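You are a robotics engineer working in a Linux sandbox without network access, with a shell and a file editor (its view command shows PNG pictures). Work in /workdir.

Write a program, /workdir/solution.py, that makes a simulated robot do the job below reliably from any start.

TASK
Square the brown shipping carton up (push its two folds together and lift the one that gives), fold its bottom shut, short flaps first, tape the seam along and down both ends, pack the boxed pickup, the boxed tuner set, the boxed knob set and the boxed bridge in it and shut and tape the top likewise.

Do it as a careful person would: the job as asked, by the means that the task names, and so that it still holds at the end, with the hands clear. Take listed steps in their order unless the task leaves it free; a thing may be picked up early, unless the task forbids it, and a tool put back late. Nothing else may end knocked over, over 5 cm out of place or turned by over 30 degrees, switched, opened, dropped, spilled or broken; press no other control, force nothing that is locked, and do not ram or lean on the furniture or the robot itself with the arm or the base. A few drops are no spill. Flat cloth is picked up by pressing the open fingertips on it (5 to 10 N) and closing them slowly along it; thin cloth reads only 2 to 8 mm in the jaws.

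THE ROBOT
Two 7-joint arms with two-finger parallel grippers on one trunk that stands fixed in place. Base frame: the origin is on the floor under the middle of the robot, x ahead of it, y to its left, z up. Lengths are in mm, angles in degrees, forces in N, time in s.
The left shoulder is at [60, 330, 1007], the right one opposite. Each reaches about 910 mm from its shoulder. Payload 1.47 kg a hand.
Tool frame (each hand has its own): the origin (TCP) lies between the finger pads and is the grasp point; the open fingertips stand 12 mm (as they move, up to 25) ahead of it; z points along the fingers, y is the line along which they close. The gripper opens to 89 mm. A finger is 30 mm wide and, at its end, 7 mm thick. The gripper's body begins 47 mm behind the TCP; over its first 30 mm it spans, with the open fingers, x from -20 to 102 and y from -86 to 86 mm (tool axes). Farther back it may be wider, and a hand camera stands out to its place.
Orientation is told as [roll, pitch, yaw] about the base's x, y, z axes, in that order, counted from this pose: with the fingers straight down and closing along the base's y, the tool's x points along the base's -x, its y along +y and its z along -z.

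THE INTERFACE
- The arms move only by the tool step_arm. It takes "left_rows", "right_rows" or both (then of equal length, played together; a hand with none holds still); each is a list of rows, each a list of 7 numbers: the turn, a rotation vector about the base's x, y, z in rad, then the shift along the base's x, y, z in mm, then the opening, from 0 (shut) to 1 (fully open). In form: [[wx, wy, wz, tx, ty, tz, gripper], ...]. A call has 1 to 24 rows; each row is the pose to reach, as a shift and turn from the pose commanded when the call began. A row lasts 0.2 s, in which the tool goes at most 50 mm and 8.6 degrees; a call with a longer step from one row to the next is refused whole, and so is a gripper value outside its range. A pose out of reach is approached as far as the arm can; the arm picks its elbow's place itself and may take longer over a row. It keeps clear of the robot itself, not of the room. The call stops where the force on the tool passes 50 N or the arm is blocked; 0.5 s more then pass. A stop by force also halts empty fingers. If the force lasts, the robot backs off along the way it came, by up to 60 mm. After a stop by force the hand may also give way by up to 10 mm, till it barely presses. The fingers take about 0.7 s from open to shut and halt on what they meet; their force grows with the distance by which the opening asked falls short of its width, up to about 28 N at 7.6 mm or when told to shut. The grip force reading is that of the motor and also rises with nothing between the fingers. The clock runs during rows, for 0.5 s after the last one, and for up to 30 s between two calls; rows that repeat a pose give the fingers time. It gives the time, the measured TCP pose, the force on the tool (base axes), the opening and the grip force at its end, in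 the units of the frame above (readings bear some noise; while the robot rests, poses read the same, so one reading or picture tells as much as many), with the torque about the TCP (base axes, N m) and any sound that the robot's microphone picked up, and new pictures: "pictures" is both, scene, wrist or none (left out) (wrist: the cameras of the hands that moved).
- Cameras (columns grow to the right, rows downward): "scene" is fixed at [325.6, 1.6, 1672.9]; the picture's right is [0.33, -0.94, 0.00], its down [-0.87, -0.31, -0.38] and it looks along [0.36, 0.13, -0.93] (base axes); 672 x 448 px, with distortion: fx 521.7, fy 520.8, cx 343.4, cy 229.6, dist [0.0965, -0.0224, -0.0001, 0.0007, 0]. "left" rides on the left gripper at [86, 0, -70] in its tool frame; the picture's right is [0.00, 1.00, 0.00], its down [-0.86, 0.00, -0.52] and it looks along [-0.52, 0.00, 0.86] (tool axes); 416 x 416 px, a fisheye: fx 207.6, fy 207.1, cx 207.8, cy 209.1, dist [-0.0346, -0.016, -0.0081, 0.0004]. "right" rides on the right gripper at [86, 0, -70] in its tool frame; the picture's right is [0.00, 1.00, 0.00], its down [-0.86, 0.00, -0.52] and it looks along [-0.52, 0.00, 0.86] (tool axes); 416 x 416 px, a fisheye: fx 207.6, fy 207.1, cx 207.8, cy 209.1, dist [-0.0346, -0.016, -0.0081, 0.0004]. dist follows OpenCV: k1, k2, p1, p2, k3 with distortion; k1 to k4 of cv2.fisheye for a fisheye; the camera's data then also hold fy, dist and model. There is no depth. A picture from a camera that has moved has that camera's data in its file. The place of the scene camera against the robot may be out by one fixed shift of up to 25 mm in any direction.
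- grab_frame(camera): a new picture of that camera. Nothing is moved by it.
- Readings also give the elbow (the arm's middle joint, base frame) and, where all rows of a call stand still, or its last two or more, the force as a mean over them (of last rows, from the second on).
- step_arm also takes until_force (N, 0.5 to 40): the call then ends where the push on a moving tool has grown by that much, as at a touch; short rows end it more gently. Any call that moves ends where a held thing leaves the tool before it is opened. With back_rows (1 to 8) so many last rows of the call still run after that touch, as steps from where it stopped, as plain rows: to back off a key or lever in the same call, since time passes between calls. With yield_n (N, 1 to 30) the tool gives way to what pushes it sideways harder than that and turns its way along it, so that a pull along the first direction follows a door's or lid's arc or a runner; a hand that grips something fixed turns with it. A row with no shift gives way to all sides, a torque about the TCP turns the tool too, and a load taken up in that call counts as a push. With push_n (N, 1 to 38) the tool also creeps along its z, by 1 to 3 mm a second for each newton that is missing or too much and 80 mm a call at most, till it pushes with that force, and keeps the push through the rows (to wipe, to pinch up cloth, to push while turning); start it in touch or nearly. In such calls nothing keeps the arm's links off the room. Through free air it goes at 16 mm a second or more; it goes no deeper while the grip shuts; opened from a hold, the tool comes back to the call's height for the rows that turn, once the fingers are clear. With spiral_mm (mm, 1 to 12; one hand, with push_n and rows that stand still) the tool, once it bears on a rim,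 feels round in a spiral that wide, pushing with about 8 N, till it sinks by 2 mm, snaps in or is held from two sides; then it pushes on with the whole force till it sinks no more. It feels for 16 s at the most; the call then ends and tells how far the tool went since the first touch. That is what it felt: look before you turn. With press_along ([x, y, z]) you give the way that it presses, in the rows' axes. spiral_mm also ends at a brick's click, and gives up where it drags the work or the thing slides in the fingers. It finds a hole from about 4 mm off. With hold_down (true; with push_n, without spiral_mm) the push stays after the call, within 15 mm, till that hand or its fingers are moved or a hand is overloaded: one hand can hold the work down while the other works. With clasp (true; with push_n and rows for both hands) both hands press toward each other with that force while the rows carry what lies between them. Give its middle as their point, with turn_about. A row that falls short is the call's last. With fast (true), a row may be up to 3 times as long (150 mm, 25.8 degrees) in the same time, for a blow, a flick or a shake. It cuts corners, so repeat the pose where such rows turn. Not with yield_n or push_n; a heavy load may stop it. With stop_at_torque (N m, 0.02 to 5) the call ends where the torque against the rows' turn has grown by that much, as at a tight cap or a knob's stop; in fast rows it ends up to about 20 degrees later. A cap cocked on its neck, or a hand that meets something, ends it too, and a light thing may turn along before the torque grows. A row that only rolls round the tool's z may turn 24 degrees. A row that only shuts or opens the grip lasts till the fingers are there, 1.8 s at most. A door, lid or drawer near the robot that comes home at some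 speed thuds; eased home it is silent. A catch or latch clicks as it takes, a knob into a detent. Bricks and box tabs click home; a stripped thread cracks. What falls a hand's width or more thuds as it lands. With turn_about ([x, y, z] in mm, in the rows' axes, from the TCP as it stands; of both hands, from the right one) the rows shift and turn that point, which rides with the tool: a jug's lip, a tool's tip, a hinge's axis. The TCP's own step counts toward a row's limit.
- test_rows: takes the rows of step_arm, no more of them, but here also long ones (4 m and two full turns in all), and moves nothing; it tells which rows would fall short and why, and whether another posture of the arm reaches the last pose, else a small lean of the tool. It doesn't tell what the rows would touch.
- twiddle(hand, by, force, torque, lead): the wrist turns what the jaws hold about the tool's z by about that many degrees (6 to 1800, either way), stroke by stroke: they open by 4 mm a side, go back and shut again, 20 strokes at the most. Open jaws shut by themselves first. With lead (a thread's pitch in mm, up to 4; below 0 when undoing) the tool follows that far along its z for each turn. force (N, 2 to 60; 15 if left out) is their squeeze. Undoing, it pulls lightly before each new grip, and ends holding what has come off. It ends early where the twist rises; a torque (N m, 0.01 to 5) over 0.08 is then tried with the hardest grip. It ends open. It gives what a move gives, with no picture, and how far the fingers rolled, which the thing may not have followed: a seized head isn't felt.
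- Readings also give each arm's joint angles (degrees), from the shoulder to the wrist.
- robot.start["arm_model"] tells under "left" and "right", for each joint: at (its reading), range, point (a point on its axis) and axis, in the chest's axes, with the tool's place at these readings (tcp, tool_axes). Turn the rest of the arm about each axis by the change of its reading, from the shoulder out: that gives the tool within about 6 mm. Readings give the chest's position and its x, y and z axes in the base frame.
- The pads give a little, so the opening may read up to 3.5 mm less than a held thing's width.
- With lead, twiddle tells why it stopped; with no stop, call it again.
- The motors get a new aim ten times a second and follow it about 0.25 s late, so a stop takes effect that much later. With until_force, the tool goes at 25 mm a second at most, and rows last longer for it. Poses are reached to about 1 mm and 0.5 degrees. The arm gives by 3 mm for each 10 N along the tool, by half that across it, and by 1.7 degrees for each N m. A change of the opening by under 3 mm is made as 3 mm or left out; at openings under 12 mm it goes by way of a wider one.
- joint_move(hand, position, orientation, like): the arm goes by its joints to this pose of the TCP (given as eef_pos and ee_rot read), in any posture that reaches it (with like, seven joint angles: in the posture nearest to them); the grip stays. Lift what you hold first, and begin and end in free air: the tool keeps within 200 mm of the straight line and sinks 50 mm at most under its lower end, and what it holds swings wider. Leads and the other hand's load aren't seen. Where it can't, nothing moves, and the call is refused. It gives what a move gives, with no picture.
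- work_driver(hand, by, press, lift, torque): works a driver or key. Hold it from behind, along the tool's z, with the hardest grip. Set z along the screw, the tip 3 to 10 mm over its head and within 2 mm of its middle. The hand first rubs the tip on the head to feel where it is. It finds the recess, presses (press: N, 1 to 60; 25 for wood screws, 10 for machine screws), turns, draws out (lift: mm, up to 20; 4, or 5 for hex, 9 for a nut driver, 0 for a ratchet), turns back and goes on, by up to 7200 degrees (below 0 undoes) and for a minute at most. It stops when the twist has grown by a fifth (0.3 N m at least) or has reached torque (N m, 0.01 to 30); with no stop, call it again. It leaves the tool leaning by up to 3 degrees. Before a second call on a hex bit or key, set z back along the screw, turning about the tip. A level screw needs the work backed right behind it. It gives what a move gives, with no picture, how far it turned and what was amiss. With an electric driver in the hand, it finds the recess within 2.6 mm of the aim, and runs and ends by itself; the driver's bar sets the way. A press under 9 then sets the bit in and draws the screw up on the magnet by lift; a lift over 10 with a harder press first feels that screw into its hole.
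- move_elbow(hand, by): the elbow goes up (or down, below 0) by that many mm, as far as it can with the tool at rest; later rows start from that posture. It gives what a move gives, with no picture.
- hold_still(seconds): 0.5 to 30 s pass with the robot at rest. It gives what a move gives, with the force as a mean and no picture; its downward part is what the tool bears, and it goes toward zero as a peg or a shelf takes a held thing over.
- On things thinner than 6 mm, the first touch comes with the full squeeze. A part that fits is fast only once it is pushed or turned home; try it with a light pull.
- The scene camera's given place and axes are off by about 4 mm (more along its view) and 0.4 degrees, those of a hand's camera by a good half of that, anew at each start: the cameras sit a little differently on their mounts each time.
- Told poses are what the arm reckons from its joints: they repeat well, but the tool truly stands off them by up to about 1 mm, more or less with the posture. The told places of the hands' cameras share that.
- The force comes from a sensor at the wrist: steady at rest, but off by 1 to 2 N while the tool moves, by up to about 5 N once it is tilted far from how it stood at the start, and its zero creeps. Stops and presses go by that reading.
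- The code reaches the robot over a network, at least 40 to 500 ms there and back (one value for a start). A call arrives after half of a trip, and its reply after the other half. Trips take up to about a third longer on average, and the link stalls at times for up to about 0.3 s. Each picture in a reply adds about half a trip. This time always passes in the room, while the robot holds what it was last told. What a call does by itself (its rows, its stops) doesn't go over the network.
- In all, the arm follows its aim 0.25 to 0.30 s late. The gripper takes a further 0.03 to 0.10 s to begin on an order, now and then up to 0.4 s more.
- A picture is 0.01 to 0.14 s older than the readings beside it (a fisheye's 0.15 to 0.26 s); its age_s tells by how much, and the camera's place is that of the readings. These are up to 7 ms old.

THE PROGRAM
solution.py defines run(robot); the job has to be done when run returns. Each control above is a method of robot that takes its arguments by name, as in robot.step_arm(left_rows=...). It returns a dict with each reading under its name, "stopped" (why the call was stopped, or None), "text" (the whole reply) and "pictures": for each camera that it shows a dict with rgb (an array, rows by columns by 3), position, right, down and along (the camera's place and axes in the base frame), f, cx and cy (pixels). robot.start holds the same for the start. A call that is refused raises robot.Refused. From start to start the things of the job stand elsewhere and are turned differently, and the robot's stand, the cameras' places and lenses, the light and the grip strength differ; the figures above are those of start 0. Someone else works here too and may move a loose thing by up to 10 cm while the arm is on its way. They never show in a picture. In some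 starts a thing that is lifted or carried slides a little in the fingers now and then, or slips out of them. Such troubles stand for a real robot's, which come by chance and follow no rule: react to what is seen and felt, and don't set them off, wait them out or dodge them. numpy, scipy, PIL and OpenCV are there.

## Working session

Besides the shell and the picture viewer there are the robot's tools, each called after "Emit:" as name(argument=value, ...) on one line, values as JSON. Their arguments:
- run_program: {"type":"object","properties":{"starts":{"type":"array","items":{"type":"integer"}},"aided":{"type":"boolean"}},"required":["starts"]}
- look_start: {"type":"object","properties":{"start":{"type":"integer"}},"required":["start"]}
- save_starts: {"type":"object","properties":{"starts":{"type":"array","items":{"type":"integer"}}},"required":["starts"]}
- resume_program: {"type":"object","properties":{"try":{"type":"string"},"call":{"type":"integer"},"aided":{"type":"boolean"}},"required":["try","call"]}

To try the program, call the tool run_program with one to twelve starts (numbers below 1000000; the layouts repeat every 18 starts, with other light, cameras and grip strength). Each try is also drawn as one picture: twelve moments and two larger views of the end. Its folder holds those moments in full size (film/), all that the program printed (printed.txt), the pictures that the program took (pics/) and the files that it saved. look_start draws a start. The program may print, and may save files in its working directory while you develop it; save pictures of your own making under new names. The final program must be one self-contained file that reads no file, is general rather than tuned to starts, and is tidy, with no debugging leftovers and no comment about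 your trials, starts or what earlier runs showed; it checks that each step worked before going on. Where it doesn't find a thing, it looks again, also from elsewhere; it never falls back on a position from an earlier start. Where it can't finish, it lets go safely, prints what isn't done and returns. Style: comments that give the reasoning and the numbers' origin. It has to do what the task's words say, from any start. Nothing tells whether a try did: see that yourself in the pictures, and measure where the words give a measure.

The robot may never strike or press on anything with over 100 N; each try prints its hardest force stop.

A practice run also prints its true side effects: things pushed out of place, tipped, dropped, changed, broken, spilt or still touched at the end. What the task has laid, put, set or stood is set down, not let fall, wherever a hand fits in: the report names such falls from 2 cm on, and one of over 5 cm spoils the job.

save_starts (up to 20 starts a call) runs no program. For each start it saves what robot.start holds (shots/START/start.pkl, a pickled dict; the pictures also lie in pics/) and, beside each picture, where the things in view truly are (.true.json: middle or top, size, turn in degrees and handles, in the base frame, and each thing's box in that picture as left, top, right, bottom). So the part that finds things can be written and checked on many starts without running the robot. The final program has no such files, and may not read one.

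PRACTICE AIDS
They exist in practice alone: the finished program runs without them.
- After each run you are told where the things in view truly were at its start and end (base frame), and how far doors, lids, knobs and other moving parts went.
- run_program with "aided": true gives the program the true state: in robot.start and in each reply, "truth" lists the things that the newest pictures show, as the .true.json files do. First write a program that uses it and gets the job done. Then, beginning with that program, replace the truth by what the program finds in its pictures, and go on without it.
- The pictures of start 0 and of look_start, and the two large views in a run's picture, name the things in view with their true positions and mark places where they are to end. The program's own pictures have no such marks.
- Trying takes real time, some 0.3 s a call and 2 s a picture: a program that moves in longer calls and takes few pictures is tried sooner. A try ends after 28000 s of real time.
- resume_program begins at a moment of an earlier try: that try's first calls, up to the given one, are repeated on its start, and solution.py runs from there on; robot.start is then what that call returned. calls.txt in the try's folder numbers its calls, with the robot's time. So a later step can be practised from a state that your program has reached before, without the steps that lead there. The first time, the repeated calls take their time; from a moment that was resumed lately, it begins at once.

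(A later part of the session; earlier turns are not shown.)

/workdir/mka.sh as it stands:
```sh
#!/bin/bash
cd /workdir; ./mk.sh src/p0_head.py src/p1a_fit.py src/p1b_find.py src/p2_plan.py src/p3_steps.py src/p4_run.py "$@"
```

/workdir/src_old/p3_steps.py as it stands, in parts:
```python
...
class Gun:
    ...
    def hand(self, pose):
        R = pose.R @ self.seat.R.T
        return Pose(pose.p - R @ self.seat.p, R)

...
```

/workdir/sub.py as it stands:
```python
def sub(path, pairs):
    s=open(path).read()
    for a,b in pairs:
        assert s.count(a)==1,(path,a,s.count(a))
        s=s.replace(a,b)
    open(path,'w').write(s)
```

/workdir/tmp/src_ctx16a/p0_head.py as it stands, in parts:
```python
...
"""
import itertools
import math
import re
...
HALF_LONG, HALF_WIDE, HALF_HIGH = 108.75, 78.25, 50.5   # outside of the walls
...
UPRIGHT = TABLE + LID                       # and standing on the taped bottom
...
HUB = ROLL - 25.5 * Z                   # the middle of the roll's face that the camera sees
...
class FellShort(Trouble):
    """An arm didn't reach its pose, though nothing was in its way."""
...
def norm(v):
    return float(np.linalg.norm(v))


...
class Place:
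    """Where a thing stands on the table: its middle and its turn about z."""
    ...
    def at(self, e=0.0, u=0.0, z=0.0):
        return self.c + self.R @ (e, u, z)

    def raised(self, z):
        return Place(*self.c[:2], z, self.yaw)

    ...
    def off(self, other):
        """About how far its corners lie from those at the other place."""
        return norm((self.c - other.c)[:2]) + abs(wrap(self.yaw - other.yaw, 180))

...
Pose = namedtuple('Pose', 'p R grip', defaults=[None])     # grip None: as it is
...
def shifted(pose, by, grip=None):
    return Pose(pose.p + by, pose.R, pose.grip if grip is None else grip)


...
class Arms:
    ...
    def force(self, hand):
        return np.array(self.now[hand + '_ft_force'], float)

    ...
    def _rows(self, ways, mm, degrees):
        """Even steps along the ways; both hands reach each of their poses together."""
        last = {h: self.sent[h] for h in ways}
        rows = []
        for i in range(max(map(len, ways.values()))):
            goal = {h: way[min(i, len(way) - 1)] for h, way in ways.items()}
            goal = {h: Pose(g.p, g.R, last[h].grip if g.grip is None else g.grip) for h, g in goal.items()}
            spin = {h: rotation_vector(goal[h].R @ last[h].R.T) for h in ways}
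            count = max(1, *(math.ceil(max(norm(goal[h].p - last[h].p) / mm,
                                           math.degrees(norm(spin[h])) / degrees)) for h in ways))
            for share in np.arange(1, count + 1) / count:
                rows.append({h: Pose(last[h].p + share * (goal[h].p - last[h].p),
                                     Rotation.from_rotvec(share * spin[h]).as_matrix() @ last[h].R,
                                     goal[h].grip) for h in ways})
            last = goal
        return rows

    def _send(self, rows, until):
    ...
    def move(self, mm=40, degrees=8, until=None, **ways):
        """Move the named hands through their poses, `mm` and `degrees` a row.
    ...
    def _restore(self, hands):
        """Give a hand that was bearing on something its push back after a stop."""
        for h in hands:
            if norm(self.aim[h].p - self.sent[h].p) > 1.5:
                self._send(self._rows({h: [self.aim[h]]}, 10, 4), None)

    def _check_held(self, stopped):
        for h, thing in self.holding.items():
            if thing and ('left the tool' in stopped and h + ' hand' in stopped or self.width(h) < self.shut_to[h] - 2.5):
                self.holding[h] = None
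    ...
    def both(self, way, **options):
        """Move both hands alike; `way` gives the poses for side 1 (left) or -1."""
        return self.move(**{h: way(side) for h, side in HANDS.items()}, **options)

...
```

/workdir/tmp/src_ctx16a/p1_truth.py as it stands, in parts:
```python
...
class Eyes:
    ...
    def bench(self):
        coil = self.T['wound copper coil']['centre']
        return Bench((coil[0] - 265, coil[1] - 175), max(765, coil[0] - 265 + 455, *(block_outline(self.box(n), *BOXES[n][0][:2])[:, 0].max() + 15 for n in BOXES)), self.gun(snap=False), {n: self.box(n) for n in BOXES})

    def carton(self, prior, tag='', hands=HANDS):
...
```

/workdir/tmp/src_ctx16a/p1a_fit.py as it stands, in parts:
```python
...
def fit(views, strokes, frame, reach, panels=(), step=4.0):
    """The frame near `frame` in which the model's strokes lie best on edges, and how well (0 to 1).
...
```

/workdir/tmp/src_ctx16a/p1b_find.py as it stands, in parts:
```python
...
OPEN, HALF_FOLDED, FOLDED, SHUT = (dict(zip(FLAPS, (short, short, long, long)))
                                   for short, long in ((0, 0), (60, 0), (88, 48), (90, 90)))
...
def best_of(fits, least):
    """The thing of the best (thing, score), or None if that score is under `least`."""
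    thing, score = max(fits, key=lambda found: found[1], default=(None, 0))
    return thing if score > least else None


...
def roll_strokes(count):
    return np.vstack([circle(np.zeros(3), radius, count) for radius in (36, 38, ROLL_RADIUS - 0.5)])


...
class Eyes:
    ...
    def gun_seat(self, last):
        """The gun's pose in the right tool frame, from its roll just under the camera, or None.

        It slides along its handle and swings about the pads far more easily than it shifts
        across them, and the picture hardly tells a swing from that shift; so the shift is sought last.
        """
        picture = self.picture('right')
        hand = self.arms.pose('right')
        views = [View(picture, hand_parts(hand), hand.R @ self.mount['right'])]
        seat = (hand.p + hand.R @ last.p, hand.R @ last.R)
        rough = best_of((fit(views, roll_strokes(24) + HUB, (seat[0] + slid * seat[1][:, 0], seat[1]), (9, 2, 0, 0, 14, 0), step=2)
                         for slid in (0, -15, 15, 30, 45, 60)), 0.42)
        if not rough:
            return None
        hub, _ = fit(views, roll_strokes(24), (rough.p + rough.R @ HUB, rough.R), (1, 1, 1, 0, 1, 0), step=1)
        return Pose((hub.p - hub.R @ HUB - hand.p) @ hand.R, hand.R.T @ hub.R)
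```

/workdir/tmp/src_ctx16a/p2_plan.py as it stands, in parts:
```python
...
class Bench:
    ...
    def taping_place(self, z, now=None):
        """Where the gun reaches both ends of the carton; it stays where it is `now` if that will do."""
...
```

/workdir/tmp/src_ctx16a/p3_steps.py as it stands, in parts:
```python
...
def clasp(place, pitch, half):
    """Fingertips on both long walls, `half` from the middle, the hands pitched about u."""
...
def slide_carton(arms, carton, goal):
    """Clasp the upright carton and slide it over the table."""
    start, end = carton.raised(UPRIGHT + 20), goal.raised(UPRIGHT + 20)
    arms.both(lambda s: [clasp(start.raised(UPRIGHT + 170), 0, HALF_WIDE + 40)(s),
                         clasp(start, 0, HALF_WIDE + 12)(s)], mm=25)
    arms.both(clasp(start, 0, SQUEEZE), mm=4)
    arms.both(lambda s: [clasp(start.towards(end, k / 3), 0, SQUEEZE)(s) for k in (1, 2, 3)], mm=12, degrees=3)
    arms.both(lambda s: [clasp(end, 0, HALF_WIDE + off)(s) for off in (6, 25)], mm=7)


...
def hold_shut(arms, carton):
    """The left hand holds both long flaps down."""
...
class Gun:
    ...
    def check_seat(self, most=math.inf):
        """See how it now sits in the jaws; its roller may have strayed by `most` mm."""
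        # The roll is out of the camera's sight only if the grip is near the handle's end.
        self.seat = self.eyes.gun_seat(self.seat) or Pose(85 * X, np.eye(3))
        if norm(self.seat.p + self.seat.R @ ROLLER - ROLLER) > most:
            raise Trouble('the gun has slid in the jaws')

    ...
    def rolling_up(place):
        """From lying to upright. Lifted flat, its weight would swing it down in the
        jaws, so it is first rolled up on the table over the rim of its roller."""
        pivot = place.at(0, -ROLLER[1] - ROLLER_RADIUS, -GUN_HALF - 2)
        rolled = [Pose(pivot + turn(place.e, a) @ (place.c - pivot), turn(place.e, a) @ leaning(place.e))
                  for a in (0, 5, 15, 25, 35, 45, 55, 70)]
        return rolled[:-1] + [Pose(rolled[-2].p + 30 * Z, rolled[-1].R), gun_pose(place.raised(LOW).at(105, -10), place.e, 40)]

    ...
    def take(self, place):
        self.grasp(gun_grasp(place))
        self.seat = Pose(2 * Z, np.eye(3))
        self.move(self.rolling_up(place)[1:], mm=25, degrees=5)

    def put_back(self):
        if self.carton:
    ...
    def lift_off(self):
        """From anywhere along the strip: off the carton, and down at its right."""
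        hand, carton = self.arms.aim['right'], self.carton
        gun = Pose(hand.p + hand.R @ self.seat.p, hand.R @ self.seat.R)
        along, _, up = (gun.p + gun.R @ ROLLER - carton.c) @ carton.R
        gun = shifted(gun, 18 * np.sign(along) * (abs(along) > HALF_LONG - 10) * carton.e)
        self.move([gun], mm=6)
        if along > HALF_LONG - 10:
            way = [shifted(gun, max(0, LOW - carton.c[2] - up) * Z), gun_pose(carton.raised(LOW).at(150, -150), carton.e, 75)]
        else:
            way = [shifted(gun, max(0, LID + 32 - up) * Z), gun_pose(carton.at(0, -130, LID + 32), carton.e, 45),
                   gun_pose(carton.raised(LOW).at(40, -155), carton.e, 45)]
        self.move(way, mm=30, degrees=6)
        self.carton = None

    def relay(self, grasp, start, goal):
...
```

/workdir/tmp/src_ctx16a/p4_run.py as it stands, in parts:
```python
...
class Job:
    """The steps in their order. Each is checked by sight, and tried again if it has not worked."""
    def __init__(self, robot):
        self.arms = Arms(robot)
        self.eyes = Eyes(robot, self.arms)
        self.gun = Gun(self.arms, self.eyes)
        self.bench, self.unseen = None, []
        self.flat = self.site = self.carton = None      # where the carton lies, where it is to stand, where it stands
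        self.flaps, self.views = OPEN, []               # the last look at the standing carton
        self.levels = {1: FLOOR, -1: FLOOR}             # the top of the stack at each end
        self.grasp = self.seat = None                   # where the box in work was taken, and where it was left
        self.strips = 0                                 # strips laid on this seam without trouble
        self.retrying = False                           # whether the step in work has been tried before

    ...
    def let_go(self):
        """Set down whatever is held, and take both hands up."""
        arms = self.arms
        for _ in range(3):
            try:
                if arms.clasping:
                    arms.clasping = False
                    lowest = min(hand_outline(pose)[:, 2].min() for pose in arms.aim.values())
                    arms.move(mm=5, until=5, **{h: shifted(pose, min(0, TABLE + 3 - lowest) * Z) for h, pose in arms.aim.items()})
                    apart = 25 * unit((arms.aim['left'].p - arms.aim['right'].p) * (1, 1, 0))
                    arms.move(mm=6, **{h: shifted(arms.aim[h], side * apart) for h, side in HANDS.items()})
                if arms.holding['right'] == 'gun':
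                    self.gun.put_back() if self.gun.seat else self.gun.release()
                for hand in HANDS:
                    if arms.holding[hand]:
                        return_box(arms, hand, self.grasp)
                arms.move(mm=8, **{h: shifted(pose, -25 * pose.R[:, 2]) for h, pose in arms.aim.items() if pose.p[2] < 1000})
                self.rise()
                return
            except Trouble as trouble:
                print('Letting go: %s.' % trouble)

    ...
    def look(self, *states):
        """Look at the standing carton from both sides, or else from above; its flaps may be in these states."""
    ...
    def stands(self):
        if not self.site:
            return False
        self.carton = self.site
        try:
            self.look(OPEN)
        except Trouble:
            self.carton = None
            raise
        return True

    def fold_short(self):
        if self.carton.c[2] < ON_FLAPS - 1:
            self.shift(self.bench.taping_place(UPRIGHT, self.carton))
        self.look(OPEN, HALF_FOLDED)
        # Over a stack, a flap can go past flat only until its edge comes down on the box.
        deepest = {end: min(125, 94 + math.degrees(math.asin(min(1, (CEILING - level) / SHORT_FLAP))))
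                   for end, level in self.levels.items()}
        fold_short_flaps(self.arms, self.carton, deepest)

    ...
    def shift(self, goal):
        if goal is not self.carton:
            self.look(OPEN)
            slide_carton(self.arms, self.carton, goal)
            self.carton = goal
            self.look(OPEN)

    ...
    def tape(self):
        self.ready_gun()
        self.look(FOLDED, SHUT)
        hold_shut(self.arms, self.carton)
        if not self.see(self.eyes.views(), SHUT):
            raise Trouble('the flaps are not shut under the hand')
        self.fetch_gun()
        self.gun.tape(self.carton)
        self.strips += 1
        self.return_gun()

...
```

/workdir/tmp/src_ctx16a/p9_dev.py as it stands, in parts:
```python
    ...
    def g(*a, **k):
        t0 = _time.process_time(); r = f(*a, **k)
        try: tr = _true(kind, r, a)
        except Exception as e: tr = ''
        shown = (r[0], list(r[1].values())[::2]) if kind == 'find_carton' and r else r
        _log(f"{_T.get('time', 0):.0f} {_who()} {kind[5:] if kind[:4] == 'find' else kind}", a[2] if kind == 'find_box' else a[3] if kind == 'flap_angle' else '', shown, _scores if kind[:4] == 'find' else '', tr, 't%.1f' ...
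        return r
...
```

```bash
cd /workdir && cat > tmp/ed1.py <<'EOF'
from sub import sub
sub('src/p0_head.py',[
("""            goal = {h: Pose(g.p, g.R, last[h].grip if g.grip is None else g.grip) for h, g in goal.items()}
""","""            # No move opens a hand that holds something.
            goal = {h: Pose(g.p, g.R, last[h].grip if g.grip is None or self.holding[h] else g.grip) for h, g in goal.items()}
"""),
("""        for h in hands:
            pose = self.pose(h)
            # The arm gives by 0.6 mm for each N at the most.
            if norm(pose.p - self.sent[h].p) > 5 + 0.9 * norm(self.force(h)):
                self.sent[h] = self.aim[h] = Pose(pose.p, pose.R, self.sent[h].grip)
                raise FellShort('the %s hand fell short of its pose' % h)
""","""        def short():        # an arm gives by 0.6 mm for each N at the most
            return [h for h in hands if norm(self.pose(h).p - self.sent[h].p) > 5 + 0.9 * norm(self.force(h))]

        if short():         # it may only be late
            self._send([{h: self.sent[h] for h in hands}], None)
        for h in short():
            self.sent[h] = self.aim[h] = self.pose(h)._replace(grip=self.sent[h].grip)
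            raise FellShort('the %s hand fell short of its pose' % h)
"""),
("import itertools\n","import contextlib\nimport itertools\n"),
])
sub('src/p1b_find.py',[
("""        It slides along its handle and swings about the pads far more easily than it shifts
        across them, and the picture hardly tells a swing from that shift; so the shift is sought last.
        \"\"\"
""","""        It may have swung about the pads, and slid along its handle or out towards the fingertips.
        The picture hardly tells that last slide from a swing, so it has to match clearly better.
        \"\"\"
"""),
("""        seat = (hand.p + hand.R @ last.p, hand.R @ last.R)
        rough = best_of((fit(views, roll_strokes(24) + HUB, (seat[0] + slid * seat[1][:, 0], seat[1]), (9, 2, 0, 0, 14, 0), step=2)
                         for slid in (0, -15, 15, 30, 45, 60)), 0.42)
""","""        origin, R = hand.p + hand.R @ last.p, hand.R @ last.R

        def slid(along, out):
            pose, score = fit(views, roll_strokes(24) + HUB, (origin + R @ (along, 0, out), R), (9, 2, 0, 0, 14, 0), step=2)
            return pose, score - 0.04 * (out > 0)

        rough = best_of([slid(along, 0) for along in (0, -15, 15, 30, 45, 60)] + [slid(0, out) for out in (7, 14, 21, 28)], 0.42)
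"""),
])
sub('src/p3_steps.py',[
("""    \"\"\"Clasp the upright carton and slide it over the table.\"\"\"
    start, end = carton.raised(UPRIGHT + 20), goal.raised(UPRIGHT + 20)
    arms.both(lambda s: [clasp(start.raised(UPRIGHT + 170), 0, HALF_WIDE + 40)(s),
""","""    \"\"\"Clasp the standing carton and slide it over the table.\"\"\"
    start, end = (place.raised(carton.c[2] + 20) for place in (carton, goal))
    arms.both(lambda s: [clasp(start.raised(start.c[2] + 150), 0, HALF_WIDE + 40)(s),
"""),
("""        self.move(way, mm=30, degrees=6)
        self.carton = None
""","""        self.carton = None
        with contextlib.suppress(FellShort):        # short of the last pose, it is still clear of the carton
            self.move(way, mm=30, degrees=6)
"""),
("""        self.move(self.rolling_up(place)[1:], mm=25, degrees=5)
""","""        self.move(self.rolling_up(place)[1:], mm=25, degrees=5)
        self.check_seat(18)
"""),
])
sub('src/p4_run.py',[
("""                arms.move(mm=8, **{h: shifted(pose, -25 * pose.R[:, 2]) for h, pose in arms.aim.items() if pose.p[2] < 1000})
""","""                # A hand draws back along its fingers, unless it bears on the carton and would drag that along.
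                arms.move(mm=8, **{h: shifted(pose, 25 * (Z if arms.force(h)[2] > 6 else -pose.R[:, 2]))
                                   for h, pose in arms.aim.items() if pose.p[2] < 1000})
"""),
("""            self.shift(self.bench.taping_place(UPRIGHT, self.carton))
""","""            self.site = self.bench.taping_place(UPRIGHT, self.carton)
            self.shift(self.site)
"""),
("""            self.look(OPEN)
            slide_carton(self.arms, self.carton, goal)
            self.carton = goal
            self.look(OPEN)
""","""            self.look(self.flaps)
            slide_carton(self.arms, self.carton, goal)
            self.carton = goal
            self.look(self.flaps)
"""),
("""        self.look(FOLDED, SHUT)
        hold_shut(self.arms, self.carton)
""","""        self.look(FOLDED, SHUT)
        if self.carton.off(self.site) > 20:     # folding alone moves it by under 10 mm
            self.shift(self.site)
        hold_shut(self.arms, self.carton)
"""),
])
EOF
./py tmp/ed1.py && ./mka.sh src/p9_dev.py && ./py dry.py 3 | tail -5
```

```text
built
#### start 3
Trying to square the carton up: the folds slipped out of the fingers.
    shift (410, 110) turned 0 (500, 70) turned -6
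    site (500, 70) turned -6 time 454 calls 225
```

```bash
cd /workdir && cat > tmp/ed2.py <<'EOF'
from sub import sub
sub('src/p3_steps.py',[
("""        self.carton = None
        with contextlib.suppress(FellShort):        # short of the last pose, it is still clear of the carton
            self.move(way, mm=30, degrees=6)
""","""        with contextlib.suppress(FellShort):        # short of the last pose, it is still clear of the carton
            self.move(way, mm=30, degrees=6)
        self.carton = None
"""),])
EOF
./py tmp/ed2.py; cat > tmp/hook1.py <<'EOF'

_tape = Job.tape
def _tp(self):
    if not self.retrying:
        self.look(FOLDED, SHUT)
        c = self.carton
        self.shift(Place(*c.at(-15, 30), c.yaw - 9))
    _tape(self)
Job.tape = _tp
EOF
./mka.sh src/p9_dev.py tmp/hook1.py
```

```text
built
```

Emit:
run_program(starts=[413,414], aided=true)

```text
start 413: the program ran to its end; ended at 808 s after 455 calls; force stops 0; side effects: none; picture: runs/069_start413/film.png
truly, at the start (base frame, mm): boxed pickup middle [654.0, 246.0, 758.0], turned -99.0 degrees; brown shipping carton inside top [552.0, 77.0, 818.0], turned -107.0 degrees; boxed tuner set middle [807.0, 145.0, 757.0], turned -100.0 degrees; boxed knob set middle [790.0, 12.0, 755.0], turned 32.0 degrees; boxed bridge middle [810.0, -154.0, 754.0], turned 130.0 degrees; brown shipping carton back bottom flap middle [465.0, -53.0, 751.0], turned to 0.0 degrees (shut 90.0, open 0.0); brown shipping carton back wall middle [550.0, -79.0, 751.0], turned to 178.0 degrees (shut 90.0, open 0.0); brown shipping carton back top flap middle [635.0, -105.0, 751.0], turned to 0.0 degrees (shut 90.0, open 0.0); brown shipping carton left bottom flap middle [523.0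, 118.0, 748.0], turned to 0.0 degrees (shut 90.0, open 0.0); brown shipping carton front bottom flap middle [510.0, 91.0, 742.0], turned to 0.0 degrees (shut 90.0, open 0.0); red tape gun middle [607.0, -288.0, 769.0], turned -1.0 degrees; brown shipping carton left wall middle [604.0, 93.0, 748.0], turned to 2.0 degrees (shut 90.0, open 0.0); brown shipping carton front top flap middle [680.0, 38.0, 742.0], turned to 0.0 degrees (shut 90.0, open 0.0); brown shipping carton left top flap middle [685.0, 68.0, 748.0], turned to 0.0 degrees (shut 90.0, open 0.0)
truly, at the end (base frame, mm): brown shipping carton middle [559.0, 117.0, 792.0], turned -6.0 degrees; brown shipping carton right top flap middle [619.0, 34.0, 839.0], turned to 89.7 degrees (shut 90.0, open 0.0); brown shipping carton back top flap middle [547.0, 2.0, 843.0], turned to 90.0 degrees (shut 90.0, open 0.0); brown shipping carton right wall middle [657.0, 30.0, 792.0], turned to 89.9 degrees (shut 90.0, open 0.0); brown shipping carton left top flap middle [483.0, 48.0, 839.0], turned to 89.7 degrees (shut 90.0, open 0.0); brown shipping carton left wall middle [445.0, 52.0, 792.0], turned to 89.9 degrees (shut 90.0, open 0.0); brown shipping carton front top flap middle [555.0, 79.0, 843.0], turned to 90.0 degrees (shut 90.0, open 0.0); brown shipping carton back wall middle [543.0, -35.0, 792.0], turned to 90.1 degrees (shut 90.0, open 0.0); red tape gun middle [607.0, -289.0, 769.0], turned -1.0 degrees; carton leaflet middle [1049.0, 59.0, 873.0], turned -90.0 degrees
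truly, parts that move: brown shipping carton back bottom flap turns from 90 (shut) to 0 (open) degrees: 0 at the start, -0.1 to 90.2 on the way, 90 at the end; brown shipping carton back wall turns from 90 (shut) to 0 (open) degrees: 178 at the start, 45 to 178 on the way, 90.1 at the end; brown shipping carton back top flap turns from 90 (shut) to 0 (open) degrees: 0 at the start, -0.3 to 90 on the way, 90 at the end; brown shipping carton left bottom flap turns from 90 (shut) to 0 (open) degrees: 0 at the start, 0 to 122.3 on the way, 89.7 at the end; brown shipping carton front bottom flap turns from 90 (shut) to 0 (open) degrees: 0 at the start, -0.1 to 90.3 on the way, 90 at the end; brown shipping carton left wall turns from 90 (shut) to 0 (open) degrees: 2 at the start, 2 to 135 on the way, 89.9 at the end; brown shipping carton front top flap turns from 90 (shut) to 0 (open) degrees: 0 at the start, 0 to 90 on the way, 90 at the end; brown shipping carton left top flap turns from 90 (shut) to 0 (open) degrees: 0 at the start, 0 to 108.5 on the way, 89.7 at the end

start 414: the program ran to its end; ended at 684 s after 407 calls; force stops 0; side effects: none; picture: runs/069_start414/film.png
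truly, at the start (base frame, mm): boxed pickup middle [758.0, 323.0, 758.0], turned 79.0 degrees; brown shipping carton inside top [570.0, 120.0, 818.0], turned -90.0 degrees; boxed tuner set middle [822.0, 186.0, 757.0], turned -99.0 degrees; boxed knob set middle [638.0, 279.0, 755.0], turned 81.0 degrees; boxed bridge middle [824.0, -74.0, 754.0], turned 12.0 degrees; brown shipping carton back bottom flap middle [526.0, -30.0, 751.0], turned to 0.0 degrees (shut 90.0, open 0.0); brown shipping carton back wall middle [615.0, -30.0, 751.0], turned to 178.0 degrees (shut 90.0, open 0.0); brown shipping carton front bottom flap middle [526.0, 120.0, 742.0], turned to 0.0 degrees (shut 90.0, open 0.0); brown shipping carton left bottom flap middle [530.0, 150.0, 748.0], turned to 0.0 degrees (shut 90.0, open 0.0); red tape gun middle [613.0, -232.0, 769.0], turned 0.0 degrees; brown shipping carton back top flap middle [704.0, -30.0, 751.0], turned to 0.0 degrees (shut 90.0, open 0.0); brown shipping carton left wall middle [615.0, 150.0, 748.0], turned to 2.0 degrees (shut 90.0, open 0.0); brown shipping carton front top flap middle [704.0, 120.0, 742.0], turned to 0.0 degrees (shut 90.0, open 0.0); brown shipping carton left top flap middle [700.0, 150.0, 748.0], turned to 0.0 degrees (shut 90.0, open 0.0)
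truly, at the end (base frame, mm): brown shipping carton middle [564.0, 137.0, 792.0], turned -7.0 degrees; brown shipping carton right top flap middle [623.0, 52.0, 839.0], turned to 89.7 degrees (shut 90.0, open 0.0); brown shipping carton back top flap middle [550.0, 22.0, 843.0], turned to 90.0 degrees (shut 90.0, open 0.0); brown shipping carton right wall middle [661.0, 48.0, 792.0], turned to 89.8 degrees (shut 90.0, open 0.0); brown shipping carton left top flap middle [486.0, 69.0, 839.0], turned to 89.7 degrees (shut 90.0, open 0.0); brown shipping carton left wall middle [449.0, 74.0, 792.0], turned to 89.8 degrees (shut 90.0, open 0.0); brown shipping carton front top flap middle [559.0, 99.0, 843.0], turned to 90.0 degrees (shut 90.0, open 0.0); brown shipping carton back wall middle [545.0, -16.0, 792.0], turned to 90.2 degrees (shut 90.0, open 0.0); red tape gun middle [613.0, -230.0, 769.0], turned 1.0 degrees; carton leaflet middle [1004.0, 30.0, 873.0], turned -90.0 degrees
truly, parts that move: brown shipping carton back bottom flap turns from 90 (shut) to 0 (open) degrees: 0 at the start, -0.3 to 90.3 on the way, 90 at the end; brown shipping carton back wall turns from 90 (shut) to 0 (open) degrees: 178 at the start, 45 to 178 on the way, 90.2 at the end; brown shipping carton front bottom flap turns from 90 (shut) to 0 (open) degrees: 0 at the start, -0.1 to 90.3 on the way, 90 at the end; brown shipping carton left bottom flap turns from 90 (shut) to 0 (open) degrees: 0 at the start, 0 to 120.2 on the way, 89.7 at the end; brown shipping carton back top flap turns from 90 (shut) to 0 (open) degrees: 0 at the start, -1.1 to 90 on the way, 90 at the end; brown shipping carton left wall turns from 90 (shut) to 0 (open) degrees: 2 at the start, 2 to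 135 on the way, 89.8 at the end; brown shipping carton front top flap turns from 90 (shut) to 0 (open) degrees: 0 at the start, -1 to 90 on the way, 90 at the end; brown shipping carton left top flap turns from 90 (shut) to 0 (open) degrees: 0 at the start, 0 to 109.4 on the way, 89.7 at the end
```

```bash
cd /workdir; for r in runs/069_*; do echo $r; cat $r/printed.txt; grep -E "shift|tape\.|tape_shows|seat" $r/dev.txt | cut -c1-140; done
```

```text
runs/069_start413
159 _ach._tp.shift.look.see carton  ((552, 32) turned -6, [88, 48]) [0.39] err -2.7 -1.8 -0.7 z866 tilt90 backB=52 frontB=44 frontT=2 leftB=
171 _ach._tp.shift.look.see carton  ((540, 62) turned -16, [88, 48]) [0.37] err -0.6 -1.0 -1.1 z866 tilt90 backB=51 frontB=43 leftB=87 leftW
173 _ach._tp.tape.look.see carton  ((540, 63) turned -16, [88, 48]) [0.38, 0.28] err -0.8 -0.5 -1.3 z866 tilt90 backB=51 frontB=43 leftB=87 
176 _ach._tp.tape.shift.look.see carton  ((540, 63) turned -16, [88, 48]) [0.38] err -0.6 -0.7 -1.3 z866 tilt90 backB=51 frontB=43 leftB=87 
188 _ach._tp.tape.shift.look.see carton  ((550, 29) turned -6, [88, 48]) [0.36] err +1.0 -0.8 +0.0 z866 tilt90 backB=49 frontB=43 leftB=87 l
195 _ach._tp.tape.see carton  ((550, 33) turned -7, [90, 90]) [0.36] err +0.7 +2.9 -1.1 z866 tilt90 backB=90 frontB=90 leftB=90 leftW=90 rig
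201 _ach._tp.tape.fetch_gun.approach.spot gun  (565, -305) turned -1 [0.76, 0.76] err +0.2 -0.7 +0.1 t0.3
203 _ach._tp.tape.fetch_gun.approach.spot gun  (564, -306) turned -1 [0.75, 0.75] err -0.2 -1.5 +0.1 t0.4
215   seat [-0.1 -0.3  1.5] [0.73] true [0.1 0.  2.8] -0.1 y-17.2 roller err [-0.2 -0.3 -0.9]
219   seat [-0.5 -0.5  2. ] [0.72] true [-0.4  0.   3. ] -0.6 y-17.1 roller err [-0.1 -0.5  0.6]
221   seat [-0.3 -0.5  1.3] [0.72] true [-0.6  0.   2.6] -0.6 y-17.1 roller err [ 0.4 -0.5  1.6]
233   seat [ 0.5 -1.2  2. ] [0.72] true [0.5 0.  2. ] -0.2 y-17.4 roller err [-0.  -1.3 -1.2]
268   seat [0.9 1.  1.1] [0.71] true [0.6 0.  2.3] -1.2 y-16.9 roller err [0.4 1.  0.6]
278 _ach._tp.tape.return_gun.spot gun  (566, -305) turned -0 [0.78, 0.77] err -0.4 +0.0 -0.4 t0.3
284 _ach.taped tape_shows  True   t0.0
288 _ach.taped tape_shows  True   t0.0
288 _ach.taped tape_shows  True   t0.0
605 _ach.fold_short.shift.look.see carton  ((528, 51) turned 6, [0, 0]) [0.4] err -0.0 -0.1 -0.5 z792 tilt90 backB=90 frontB=90 leftB=90 lef
618 _ach.fold_short.shift.look.see carton  ((551, 40) turned -6, [0, 0]) [0.39] err -0.2 -0.5 -0.4 z792 tilt90 backB=90 frontB=90 leftB=90 l
683 _ach._tp.shift.look.see carton  ((551, 40) turned -6, [88, 48]) [0.41] err -0.4 -1.1 +0.2 z792 tilt90 backB=90 backT=49 frontB=90 frontT
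695 _ach._tp.shift.look.see carton  ((541, 71) turned -15, [88, 48]) [0.41] err +0.5 -1.2 -0.3 z792 tilt90 backB=90 backT=48 frontB=90 front
697 _ach._tp.tape.look.see carton  ((541, 71) turned -16, [88, 48]) [0.41, 0.27] err -0.2 -1.0 -0.6 z792 tilt90 backB=90 backT=48 frontB=90 
699 _ach._tp.tape.shift.look.see carton  ((541, 71) turned -16, [88, 48]) [0.41] err -0.2 -1.0 -0.6 z792 tilt90 backB=90 backT=48 frontB=90 
711 _ach._tp.tape.shift.look.see carton  ((550, 40) turned -7, [88, 48]) [0.39] err +0.2 -2.4 -0.7 z792 tilt90 backB=90 backT=48 frontB=90 f
717 _ach._tp.tape.see carton  ((551, 41) turned -6, [90, 90]) [0.38] err +1.2 -0.9 +0.0 z792 tilt90 backB=90 backT=87 frontB=90 frontT=87 le
722 _ach._tp.tape.fetch_gun.approach.spot gun  (566, -305) turned -0 [0.76, 0.76] err -0.4 +0.0 -0.4 t0.3
724 _ach._tp.tape.fetch_gun.approach.spot gun  (565, -307) turned -0 [0.78, 0.77] err -0.8 -1.9 -0.2 t0.3
736   seat [-0.4 -0.8  3.3] [0.73] true [0.1 0.  3.5] -0.4 y-18.0 roller err [-0.6 -0.8 -2.7]
740   seat [0.3 0.5 4.7] [0.75] true [0.4 0.  4.4] -0.7 y-15.8 roller err [-0.1  0.5 -0.8]
742   seat [-0.3 -1.   3.1] [0.67] true [-0.  -0.   2.9] 0.2 y-17.5 roller err [-0.3 -1.  -4.1]
754   seat [-0.1 -1.2  3.1] [0.75] true [-0.5 -0.   3. ] -0.1 y-17.5 roller err [ 0.4 -1.2 -2.5]
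786   seat [0.4 0.  1.3] [0.68] true [0.2 0.  2.7] -1.7 y-17.4 roller err [0.3 0.  0.9]
795 _ach._tp.tape.return_gun.spot gun  (566, -307) turned -1 [0.78, 0.77] err +0.9 -1.6 +0.3 t0.3
800 _ach.taped tape_shows  True   t0.0
804 _ach.taped tape_shows  True   t0.0
804 _ach.taped tape_shows  True   t0.0
runs/069_start414
149 _ach._tp.shift.look.see carton  ((548, 61) turned -5, [88, 48]) [0.39] err -3.4 -1.5 -1.2 z866 tilt90 backB=52 frontB=43 frontT=2 leftB=
161 _ach._tp.shift.look.see carton  ((536, 92) turned -15, [88, 48]) [0.38] err -0.7 -0.9 +0.2 z866 tilt90 backB=50 frontB=42 leftB=87 leftW
162 _ach._tp.tape.look.see carton  ((537, 92) turned -15, [88, 48]) [0.39, 0.28] err -0.2 -1.2 -0.4 z866 tilt90 backB=50 frontB=42 leftB=87 
165 _ach._tp.tape.shift.look.see carton  ((537, 92) turned -15, [88, 48]) [0.39] err -0.2 -0.9 +0.3 z866 tilt90 backB=50 frontB=42 leftB=87 
176 _ach._tp.tape.shift.look.see carton  ((549, 59) turned -6, [88, 48]) [0.37] err -1.0 -0.9 -0.3 z866 tilt90 backB=49 frontB=42 leftB=87 l
182 _ach._tp.tape.see carton  ((549, 62) turned -8, [90, 90]) [0.36] err -0.7 +2.1 -1.6 z866 tilt90 backB=88 frontB=88 leftB=90 leftW=90 rig
186 _ach._tp.tape.fetch_gun.approach.spot gun  (571, -247) turned 0 [0.77, 0.77] err +0.2 +2.1 +0.0 t0.4
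188 _ach._tp.tape.fetch_gun.approach.spot gun  (571, -248) turned 0 [0.78, 0.78] err -0.1 +1.4 +0.0 t0.4
199   seat [ 1.  -0.   2.2] [0.75] true [0.7 0.  2. ] -0.0 y-17.3 roller err [ 0.2 -0.   1.3]
202   seat [ 1.8 -0.3  2.9] [0.75] true [1. 0. 2.] 0.5 y-18.1 roller err [ 0.8 -0.3 -1.4]
204   seat [1.3 0.  3.2] [0.76] true [ 1.  -0.   2.6] 0.1 y-17.2 roller err [ 0.3 -0.   1.1]
216   seat [ 0.9 -0.8  2.7] [0.76] true [0.5 0.  1.7] -0.1 y-18.1 roller err [ 0.4 -0.8  2.3]
249   seat [2.1 0.7 2.7] [0.71] true [1.6 0.  2.2] -0.8 y-16.9 roller err [0.6 0.7 0.7]
257 _ach._tp.tape.return_gun.spot gun  (570, -247) turned 1 [0.78, 0.77] err -0.5 +2.5 -0.1 t0.3
263 _ach.taped tape_shows  True   t0.0
267 _ach.taped tape_shows  True   t0.0
267 _ach.taped tape_shows  True   t0.0
569 _ach._tp.shift.look.see carton  ((554, 59) turned -7, [88, 48]) [0.43] err -0.3 -1.3 +0.4 z792 tilt90 backB=90 backT=49 frontB=90 frontT
579 _ach._tp.shift.look.see carton  ((544, 91) turned -17, [88, 48]) [0.41] err -1.2 +0.9 -0.6 z792 tilt90 backB=90 backT=48 frontB=90 front
581 _ach._tp.tape.look.see carton  ((545, 89) turned -16, [88, 48]) [0.41, 0.27] err -0.2 -0.4 -0.3 z792 tilt90 backB=90 backT=48 frontB=90 
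583 _ach._tp.tape.shift.look.see carton  ((544, 89) turned -16, [88, 48]) [0.42] err -0.2 -0.9 -0.4 z792 tilt90 backB=90 backT=48 frontB=90 
594 _ach._tp.tape.shift.look.see carton  ((554, 61) turned -7, [88, 48]) [0.43] err +0.0 -0.5 +0.1 z792 tilt90 backB=90 backT=48 frontB=90 f
599 _ach._tp.tape.see carton  ((554, 61) turned -7, [90, 90]) [0.39] err +0.0 -0.2 +0.2 z792 tilt90 backB=90 backT=88 frontB=90 frontT=88 le
604 _ach._tp.tape.fetch_gun.approach.spot gun  (570, -247) turned 1 [0.77, 0.77] err +0.2 +2.5 -0.1 t0.3
605 _ach._tp.tape.fetch_gun.approach.spot gun  (571, -248) turned 1 [0.78, 0.78] err +0.2 +2.1 +0.1 t0.3
617   seat [-0.3 -0.   2. ] [0.77] true [-0.7  0.   1.2] -0.5 y-17.0 roller err [ 0.5 -0.   1.5]
620   seat [-0.1 -0.5  2.2] [0.76] true [-0.1  0.   1.2] -1.0 y-17.5 roller err [ 0.  -0.5  1.9]
622   seat [ 0.7 -0.3  2.9] [0.76] true [0.1 0.  1.5] -0.4 y-18.0 roller err [ 0.5 -0.3  0. ]
633   seat [-0.2 -0.5  2.4] [0.76] true [-0.3  0.   1.7] -0.6 y-18.8 roller err [ 0.1 -0.5  1.6]
664   seat [0.  1.2 0.9] [0.7] true [-0.2  0.   0.7] -1.2 y-16.7 roller err [0.3 1.2 2.6]
672 _ach._tp.tape.return_gun.spot gun  (570, -246) turned 1 [0.78, 0.78] err -1.1 +2.0 -0.3 t0.3
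678 _ach.taped tape_shows  True   t0.0
681 _ach.taped tape_shows  True   t0.0
681 _ach.taped tape_shows  True   t0.0
```

```bash
cd /workdir && ./mka.sh && cp solution.py tmp/final_v2.py && wc solution.py && grep -nE "truth|open\(|dev|debug|TODO|start [0-9]|run [0-9]" solution.py; python3 -m pyflakes solution.py 2>/dev/null | head; awk 'length>135' solution.py | wc -l
```

```text
built
  2113  13563 102808 solution.py
0
```

Emit:
run_program(starts=[500,501,502,503,504,505,506,507,508,509,510,511])

```text
start 500: the program ran to its end; ended at 630 s after 348 calls; force stops 0; side effects: none; picture: runs/070_start500/film.png
truly, at the start (base frame, mm): boxed pickup middle [705.0, 253.0, 758.0], turned -5.0 degrees; brown shipping carton inside top [484.0, 194.0, 818.0], turned -114.0 degrees; boxed tuner set middle [712.0, -35.0, 757.0], turned -177.0 degrees; boxed knob set middle [775.0, 82.0, 755.0], turned -47.0 degrees; boxed bridge middle [749.0, -136.0, 754.0], turned 140.0 degrees; brown shipping carton left bottom flap middle [459.0, 238.0, 748.0], turned to 0.0 degrees (shut 90.0, open 0.0); red tape gun middle [489.0, -223.0, 769.0], turned 4.0 degrees; brown shipping carton left wall middle [537.0, 204.0, 748.0], turned to 2.0 degrees (shut 90.0, open 0.0); brown shipping carton front bottom flap middle [444.0, 212.0, 742.0], turned to 0.0 degrees (shut 90.0, open 0.0); wound copper coil middle [605.0, 500.0, 746.0], turned -90.0 degrees; brown shipping carton back top flap middle [546.0, 3.0, 751.0], turned to 0.0 degrees (shut 90.0, open 0.0); brown shipping carton back wall middle [465.0, 39.0, 751.0], turned to 178.0 degrees (shut 90.0, open 0.0); brown shipping carton left top flap middle [615.0, 170.0, 748.0], turned to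 0.0 degrees (shut 90.0, open 0.0); flat ceramic magnet middle [655.0, 500.0, 743.0], turned -90.0 degrees; brown shipping carton front top flap middle [607.0, 140.0, 742.0], turned to 0.0 degrees (shut 90.0, open 0.0); brown shipping carton back bottom flap middle [384.0, 74.0, 751.0], turned to 0.0 degrees (shut 90.0, open 0.0)
truly, at the end (base frame, mm): brown shipping carton middle [459.0, 173.0, 792.0], turned -6.0 degrees; brown shipping carton right top flap middle [521.0, 89.0, 839.0], turned to 89.9 degrees (shut 90.0, open 0.0); brown shipping carton back top flap middle [451.0, 58.0, 843.0], turned to 90.1 degrees (shut 90.0, open 0.0); brown shipping carton right wall middle [559.0, 86.0, 792.0], turned to 88.7 degrees (shut 90.0, open 0.0); brown shipping carton left top flap middle [384.0, 104.0, 839.0], turned to 89.9 degrees (shut 90.0, open 0.0); brown shipping carton left wall middle [346.0, 107.0, 792.0], turned to 88.7 degrees (shut 90.0, open 0.0); brown shipping carton front top flap middle [455.0, 135.0, 843.0], turned to 90.2 degrees (shut 90.0, open 0.0); brown shipping carton back wall middle [447.0, 20.0, 792.0], turned to 91.3 degrees (shut 90.0, open 0.0); red tape gun middle [488.0, -224.0, 769.0], turned 6.0 degrees; carton leaflet middle [948.0, 98.0, 873.0], turned -94.0 degrees
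truly, parts that move: brown shipping carton left bottom flap turns from 90 (shut) to 0 (open) degrees: 0 at the start, 0 to 122.8 on the way, 89.7 at the end; brown shipping carton left wall turns from 90 (shut) to 0 (open) degrees: 2 at the start, 2 to 135 on the way, 88.7 at the end; brown shipping carton front bottom flap turns from 90 (shut) to 0 (open) degrees: 0 at the start, -1.2 to 90.3 on the way, 90 at the end; brown shipping carton back top flap turns from 90 (shut) to 0 (open) degrees: 0 at the start, -0.9 to 90.2 on the way, 90.1 at the end; brown shipping carton back wall turns from 90 (shut) to 0 (open) degrees: 178 at the start, 45 to 178 on the way, 91.3 at the end; brown shipping carton left top flap turns from 90 (shut) to 0 (open) degrees: 0 at the start, -0.1 to 107.5 on the way, 89.9 at the end; brown shipping carton front top flap turns from 90 (shut) to 0 (open) degrees: 0 at the start, -0.4 to 90.2 on the way, 90.2 at the end; brown shipping carton back bottom flap turns from 90 (shut) to 0 (open) degrees: 0 at the start, -0.9 to 90.3 on the way, 90 at the end

start 501: the program ran to its end; ended at 734 s after 389 calls; force stops 0; side effects: none; picture: runs/070_start501/film.png
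truly, at the start (base frame, mm): boxed pickup middle [587.0, 227.0, 758.0], turned -99.0 degrees; brown shipping carton inside top [528.0, 37.0, 818.0], turned -96.0 degrees; boxed tuner set middle [713.0, 159.0, 757.0], turned 161.0 degrees; boxed knob set middle [758.0, -66.0, 755.0], turned 126.0 degrees; boxed bridge middle [754.0, -226.0, 754.0], turned 87.0 degrees; brown shipping carton left bottom flap middle [491.0, 71.0, 748.0], turned to 0.0 degrees (shut 90.0, open 0.0); brown shipping carton front bottom flap middle [484.0, 42.0, 742.0], turned to 0.0 degrees (shut 90.0, open 0.0); brown shipping carton left wall middle [576.0, 62.0, 748.0], turned to 2.0 degrees (shut 90.0, open 0.0); wound copper coil middle [605.0, 400.0, 746.0], turned -90.0 degrees; flat ceramic magnet middle [655.0, 400.0, 743.0], turned -90.0 degrees; brown shipping carton left top flap middle [660.0, 52.0, 748.0], turned to 0.0 degrees (shut 90.0, open 0.0); brown shipping carton front top flap middle [661.0, 22.0, 742.0], turned to 0.0 degrees (shut 90.0, open 0.0); red tape gun middle [550.0, -334.0, 769.0], turned -5.0 degrees; brass baseplate middle [620.0, 530.0, 749.0], turned -90.0 degrees; brown shipping carton back bottom flap middle [468.0, -107.0, 751.0], turned to 0.0 degrees (shut 90.0, open 0.0)
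truly, at the end (base frame, mm): brown shipping carton middle [517.0, 105.0, 792.0], turned -13.0 degrees; brown shipping carton right top flap middle [569.0, 13.0, 839.0], turned to 90.0 degrees (shut 90.0, open 0.0); brown shipping carton back top flap middle [496.0, -8.0, 843.0], turned to 90.3 degrees (shut 90.0, open 0.0); brown shipping carton right wall middle [606.0, 6.0, 792.0], turned to 88.1 degrees (shut 90.0, open 0.0); brown shipping carton left top flap middle [436.0, 46.0, 839.0], turned to 90.0 degrees (shut 90.0, open 0.0); brown shipping carton left wall middle [398.0, 54.0, 792.0], turned to 88.1 degrees (shut 90.0, open 0.0); brown shipping carton front top flap middle [509.0, 68.0, 843.0], turned to 90.3 degrees (shut 90.0, open 0.0); brown shipping carton back wall middle [487.0, -46.0, 792.0], turned to 91.9 degrees (shut 90.0, open 0.0); red tape gun middle [551.0, -334.0, 769.0], turned -4.0 degrees; carton leaflet middle [935.0, -7.0, 873.0], turned -84.0 degrees
truly, parts that move: brown shipping carton left bottom flap turns from 90 (shut) to 0 (open) degrees: 0 at the start, 0 to 124 on the way, 89.7 at the end; brown shipping carton front bottom flap turns from 90 (shut) to 0 (open) degrees: 0 at the start, 0 to 90.3 on the way, 90 at the end; brown shipping carton left wall turns from 90 (shut) to 0 (open) degrees: 2 at the start, 2 to 135 on the way, 88.1 at the end; brown shipping carton left top flap turns from 90 (shut) to 0 (open) degrees: 0 at the start, 0 to 108.1 on the way, 90 at the end; brown shipping carton front top flap turns from 90 (shut) to 0 (open) degrees: 0 at the start, -0.3 to 90.3 on the way, 90.3 at the end; brown shipping carton back bottom flap turns from 90 (shut) to 0 (open) degrees: 0 at the start, -0.1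 to 90.3 on the way, 90 at the end; brown shipping carton back wall turns from 90 (shut) to 0 (open) degrees: 178 at the start, 45 to 178 on the way, 91.9 at the end; brown shipping carton right wall turns from 90 (shut) to 0 (open) degrees: 2 at the start, 2 to 135 on the way, 88.1 at the end
Trying to pack the knob set: the knob set left the right hand.
Trying to pack the knob set: the knob set is no longer where it was.

start 502: the program ran to its end; ended at 799 s after 417 calls; force stops 0; side effects: none; picture: runs/070_start502/film.png
truly, at the start (base frame, mm): boxed pickup middle [678.0, 92.0, 758.0], turned -100.0 degrees; brown shipping carton inside top [590.0, -99.0, 818.0], turned -94.0 degrees; boxed tuner set middle [801.0, -31.0, 757.0], turned -91.0 degrees; boxed knob set middle [812.0, -165.0, 755.0], turned -103.0 degrees; boxed bridge middle [777.0, -304.0, 754.0], turned -92.0 degrees; brown shipping carton back bottom flap middle [535.0, -246.0, 751.0], turned to 0.0 degrees (shut 90.0, open 0.0); brown shipping carton left bottom flap middle [552.0, -67.0, 748.0], turned to 0.0 degrees (shut 90.0, open 0.0); brown shipping carton back wall middle [624.0, -252.0, 751.0], turned to 178.0 degrees (shut 90.0, open 0.0); brown shipping carton front bottom flap middle [546.0, -96.0, 742.0], turned to 0.0 degrees (shut 90.0, open 0.0); brown shipping carton left wall middle [636.0, -72.0, 748.0], turned to 2.0 degrees (shut 90.0, open 0.0); wound copper coil middle [705.0, 300.0, 746.0], turned -90.0 degrees; brown shipping carton back top flap middle [713.0, -258.0, 751.0], turned to 0.0 degrees (shut 90.0, open 0.0); red tape gun middle [662.0, -428.0, 769.0], turned -1.0 degrees; flat ceramic magnet middle [755.0, 300.0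, 743.0], turned -90.0 degrees; brown shipping carton left top flap middle [721.0, -78.0, 748.0], turned to 0.0 degrees (shut 90.0, open 0.0)
truly, at the end (base frame, mm): brown shipping carton middle [556.0, 117.0, 792.0], turned -6.0 degrees; brown shipping carton right top flap middle [620.0, 32.0, 839.0], turned to 90.0 degrees (shut 90.0, open 0.0); brown shipping carton back top flap middle [551.0, 1.0, 843.0], turned to 90.3 degrees (shut 90.0, open 0.0); brown shipping carton right wall middle [658.0, 30.0, 792.0], turned to 87.6 degrees (shut 90.0, open 0.0); brown shipping carton left top flap middle [484.0, 48.0, 839.0], turned to 90.0 degrees (shut 90.0, open 0.0); brown shipping carton left wall middle [445.0, 50.0, 792.0], turned to 87.6 degrees (shut 90.0, open 0.0); brown shipping carton front top flap middle [553.0, 79.0, 843.0], turned to 90.3 degrees (shut 90.0, open 0.0); brown shipping carton back wall middle [547.0, -37.0, 792.0], turned to 92.4 degrees (shut 90.0, open 0.0); carton leaflet middle [957.0, -85.0, 873.0], turned -89.0 degrees; wound copper coil middle [705.0, 300.0, 746.0], turned -90.0 degrees; flat ceramic magnet middle [755.0, 300.0, 743.0], turned -90.0 degrees; red tape gun middle [661.0, -429.0, 769.0], turned 2.0 degrees; steel pole piece middle [911.0, 252.0, 756.0], turned -90.0 degrees; steel pole piece middle [943.0, 252.0, 756.0], turned -90.0 degrees
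truly, parts that move: brown shipping carton back bottom flap turns from 90 (shut) to 0 (open) degrees: 0 at the start, -1.1 to 90.3 on the way, 90 at the end; brown shipping carton left bottom flap turns from 90 (shut) to 0 (open) degrees: 0 at the start, 0 to 121.9 on the way, 89.7 at the end; brown shipping carton back wall turns from 90 (shut) to 0 (open) degrees: 178 at the start, 45 to 178 on the way, 92.4 at the end; brown shipping carton front bottom flap turns from 90 (shut) to 0 (open) degrees: 0 at the start, -1.5 to 90.3 on the way, 90 at the end; brown shipping carton left wall turns from 90 (shut) to 0 (open) degrees: 2 at the start, 2 to 135 on the way, 87.6 at the end; brown shipping carton back top flap turns from 90 (shut) to 0 (open) degrees: 0 at the start, -0.6 to 90.3 on the way, 90.3 at the end; brown shipping carton left top flap turns from 90 (shut) to 0 (open) degrees: 0 at the start, 0 to 109.1 on the way, 90 at the end; brown shipping carton front top flap turns from 90 (shut) to 0 (open) degrees: 0 at the start, -0.5 to 90.3 on the way, 90.3 at the end
Trying to square the carton up: the folds slipped out of the fingers.
Trying to square the carton up: the carton is not to be seen as it should stand.

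start 503: the program ran to its end; ended at 793 s after 419 calls; force stops 0; side effects: none; picture: runs/070_start503/film.png
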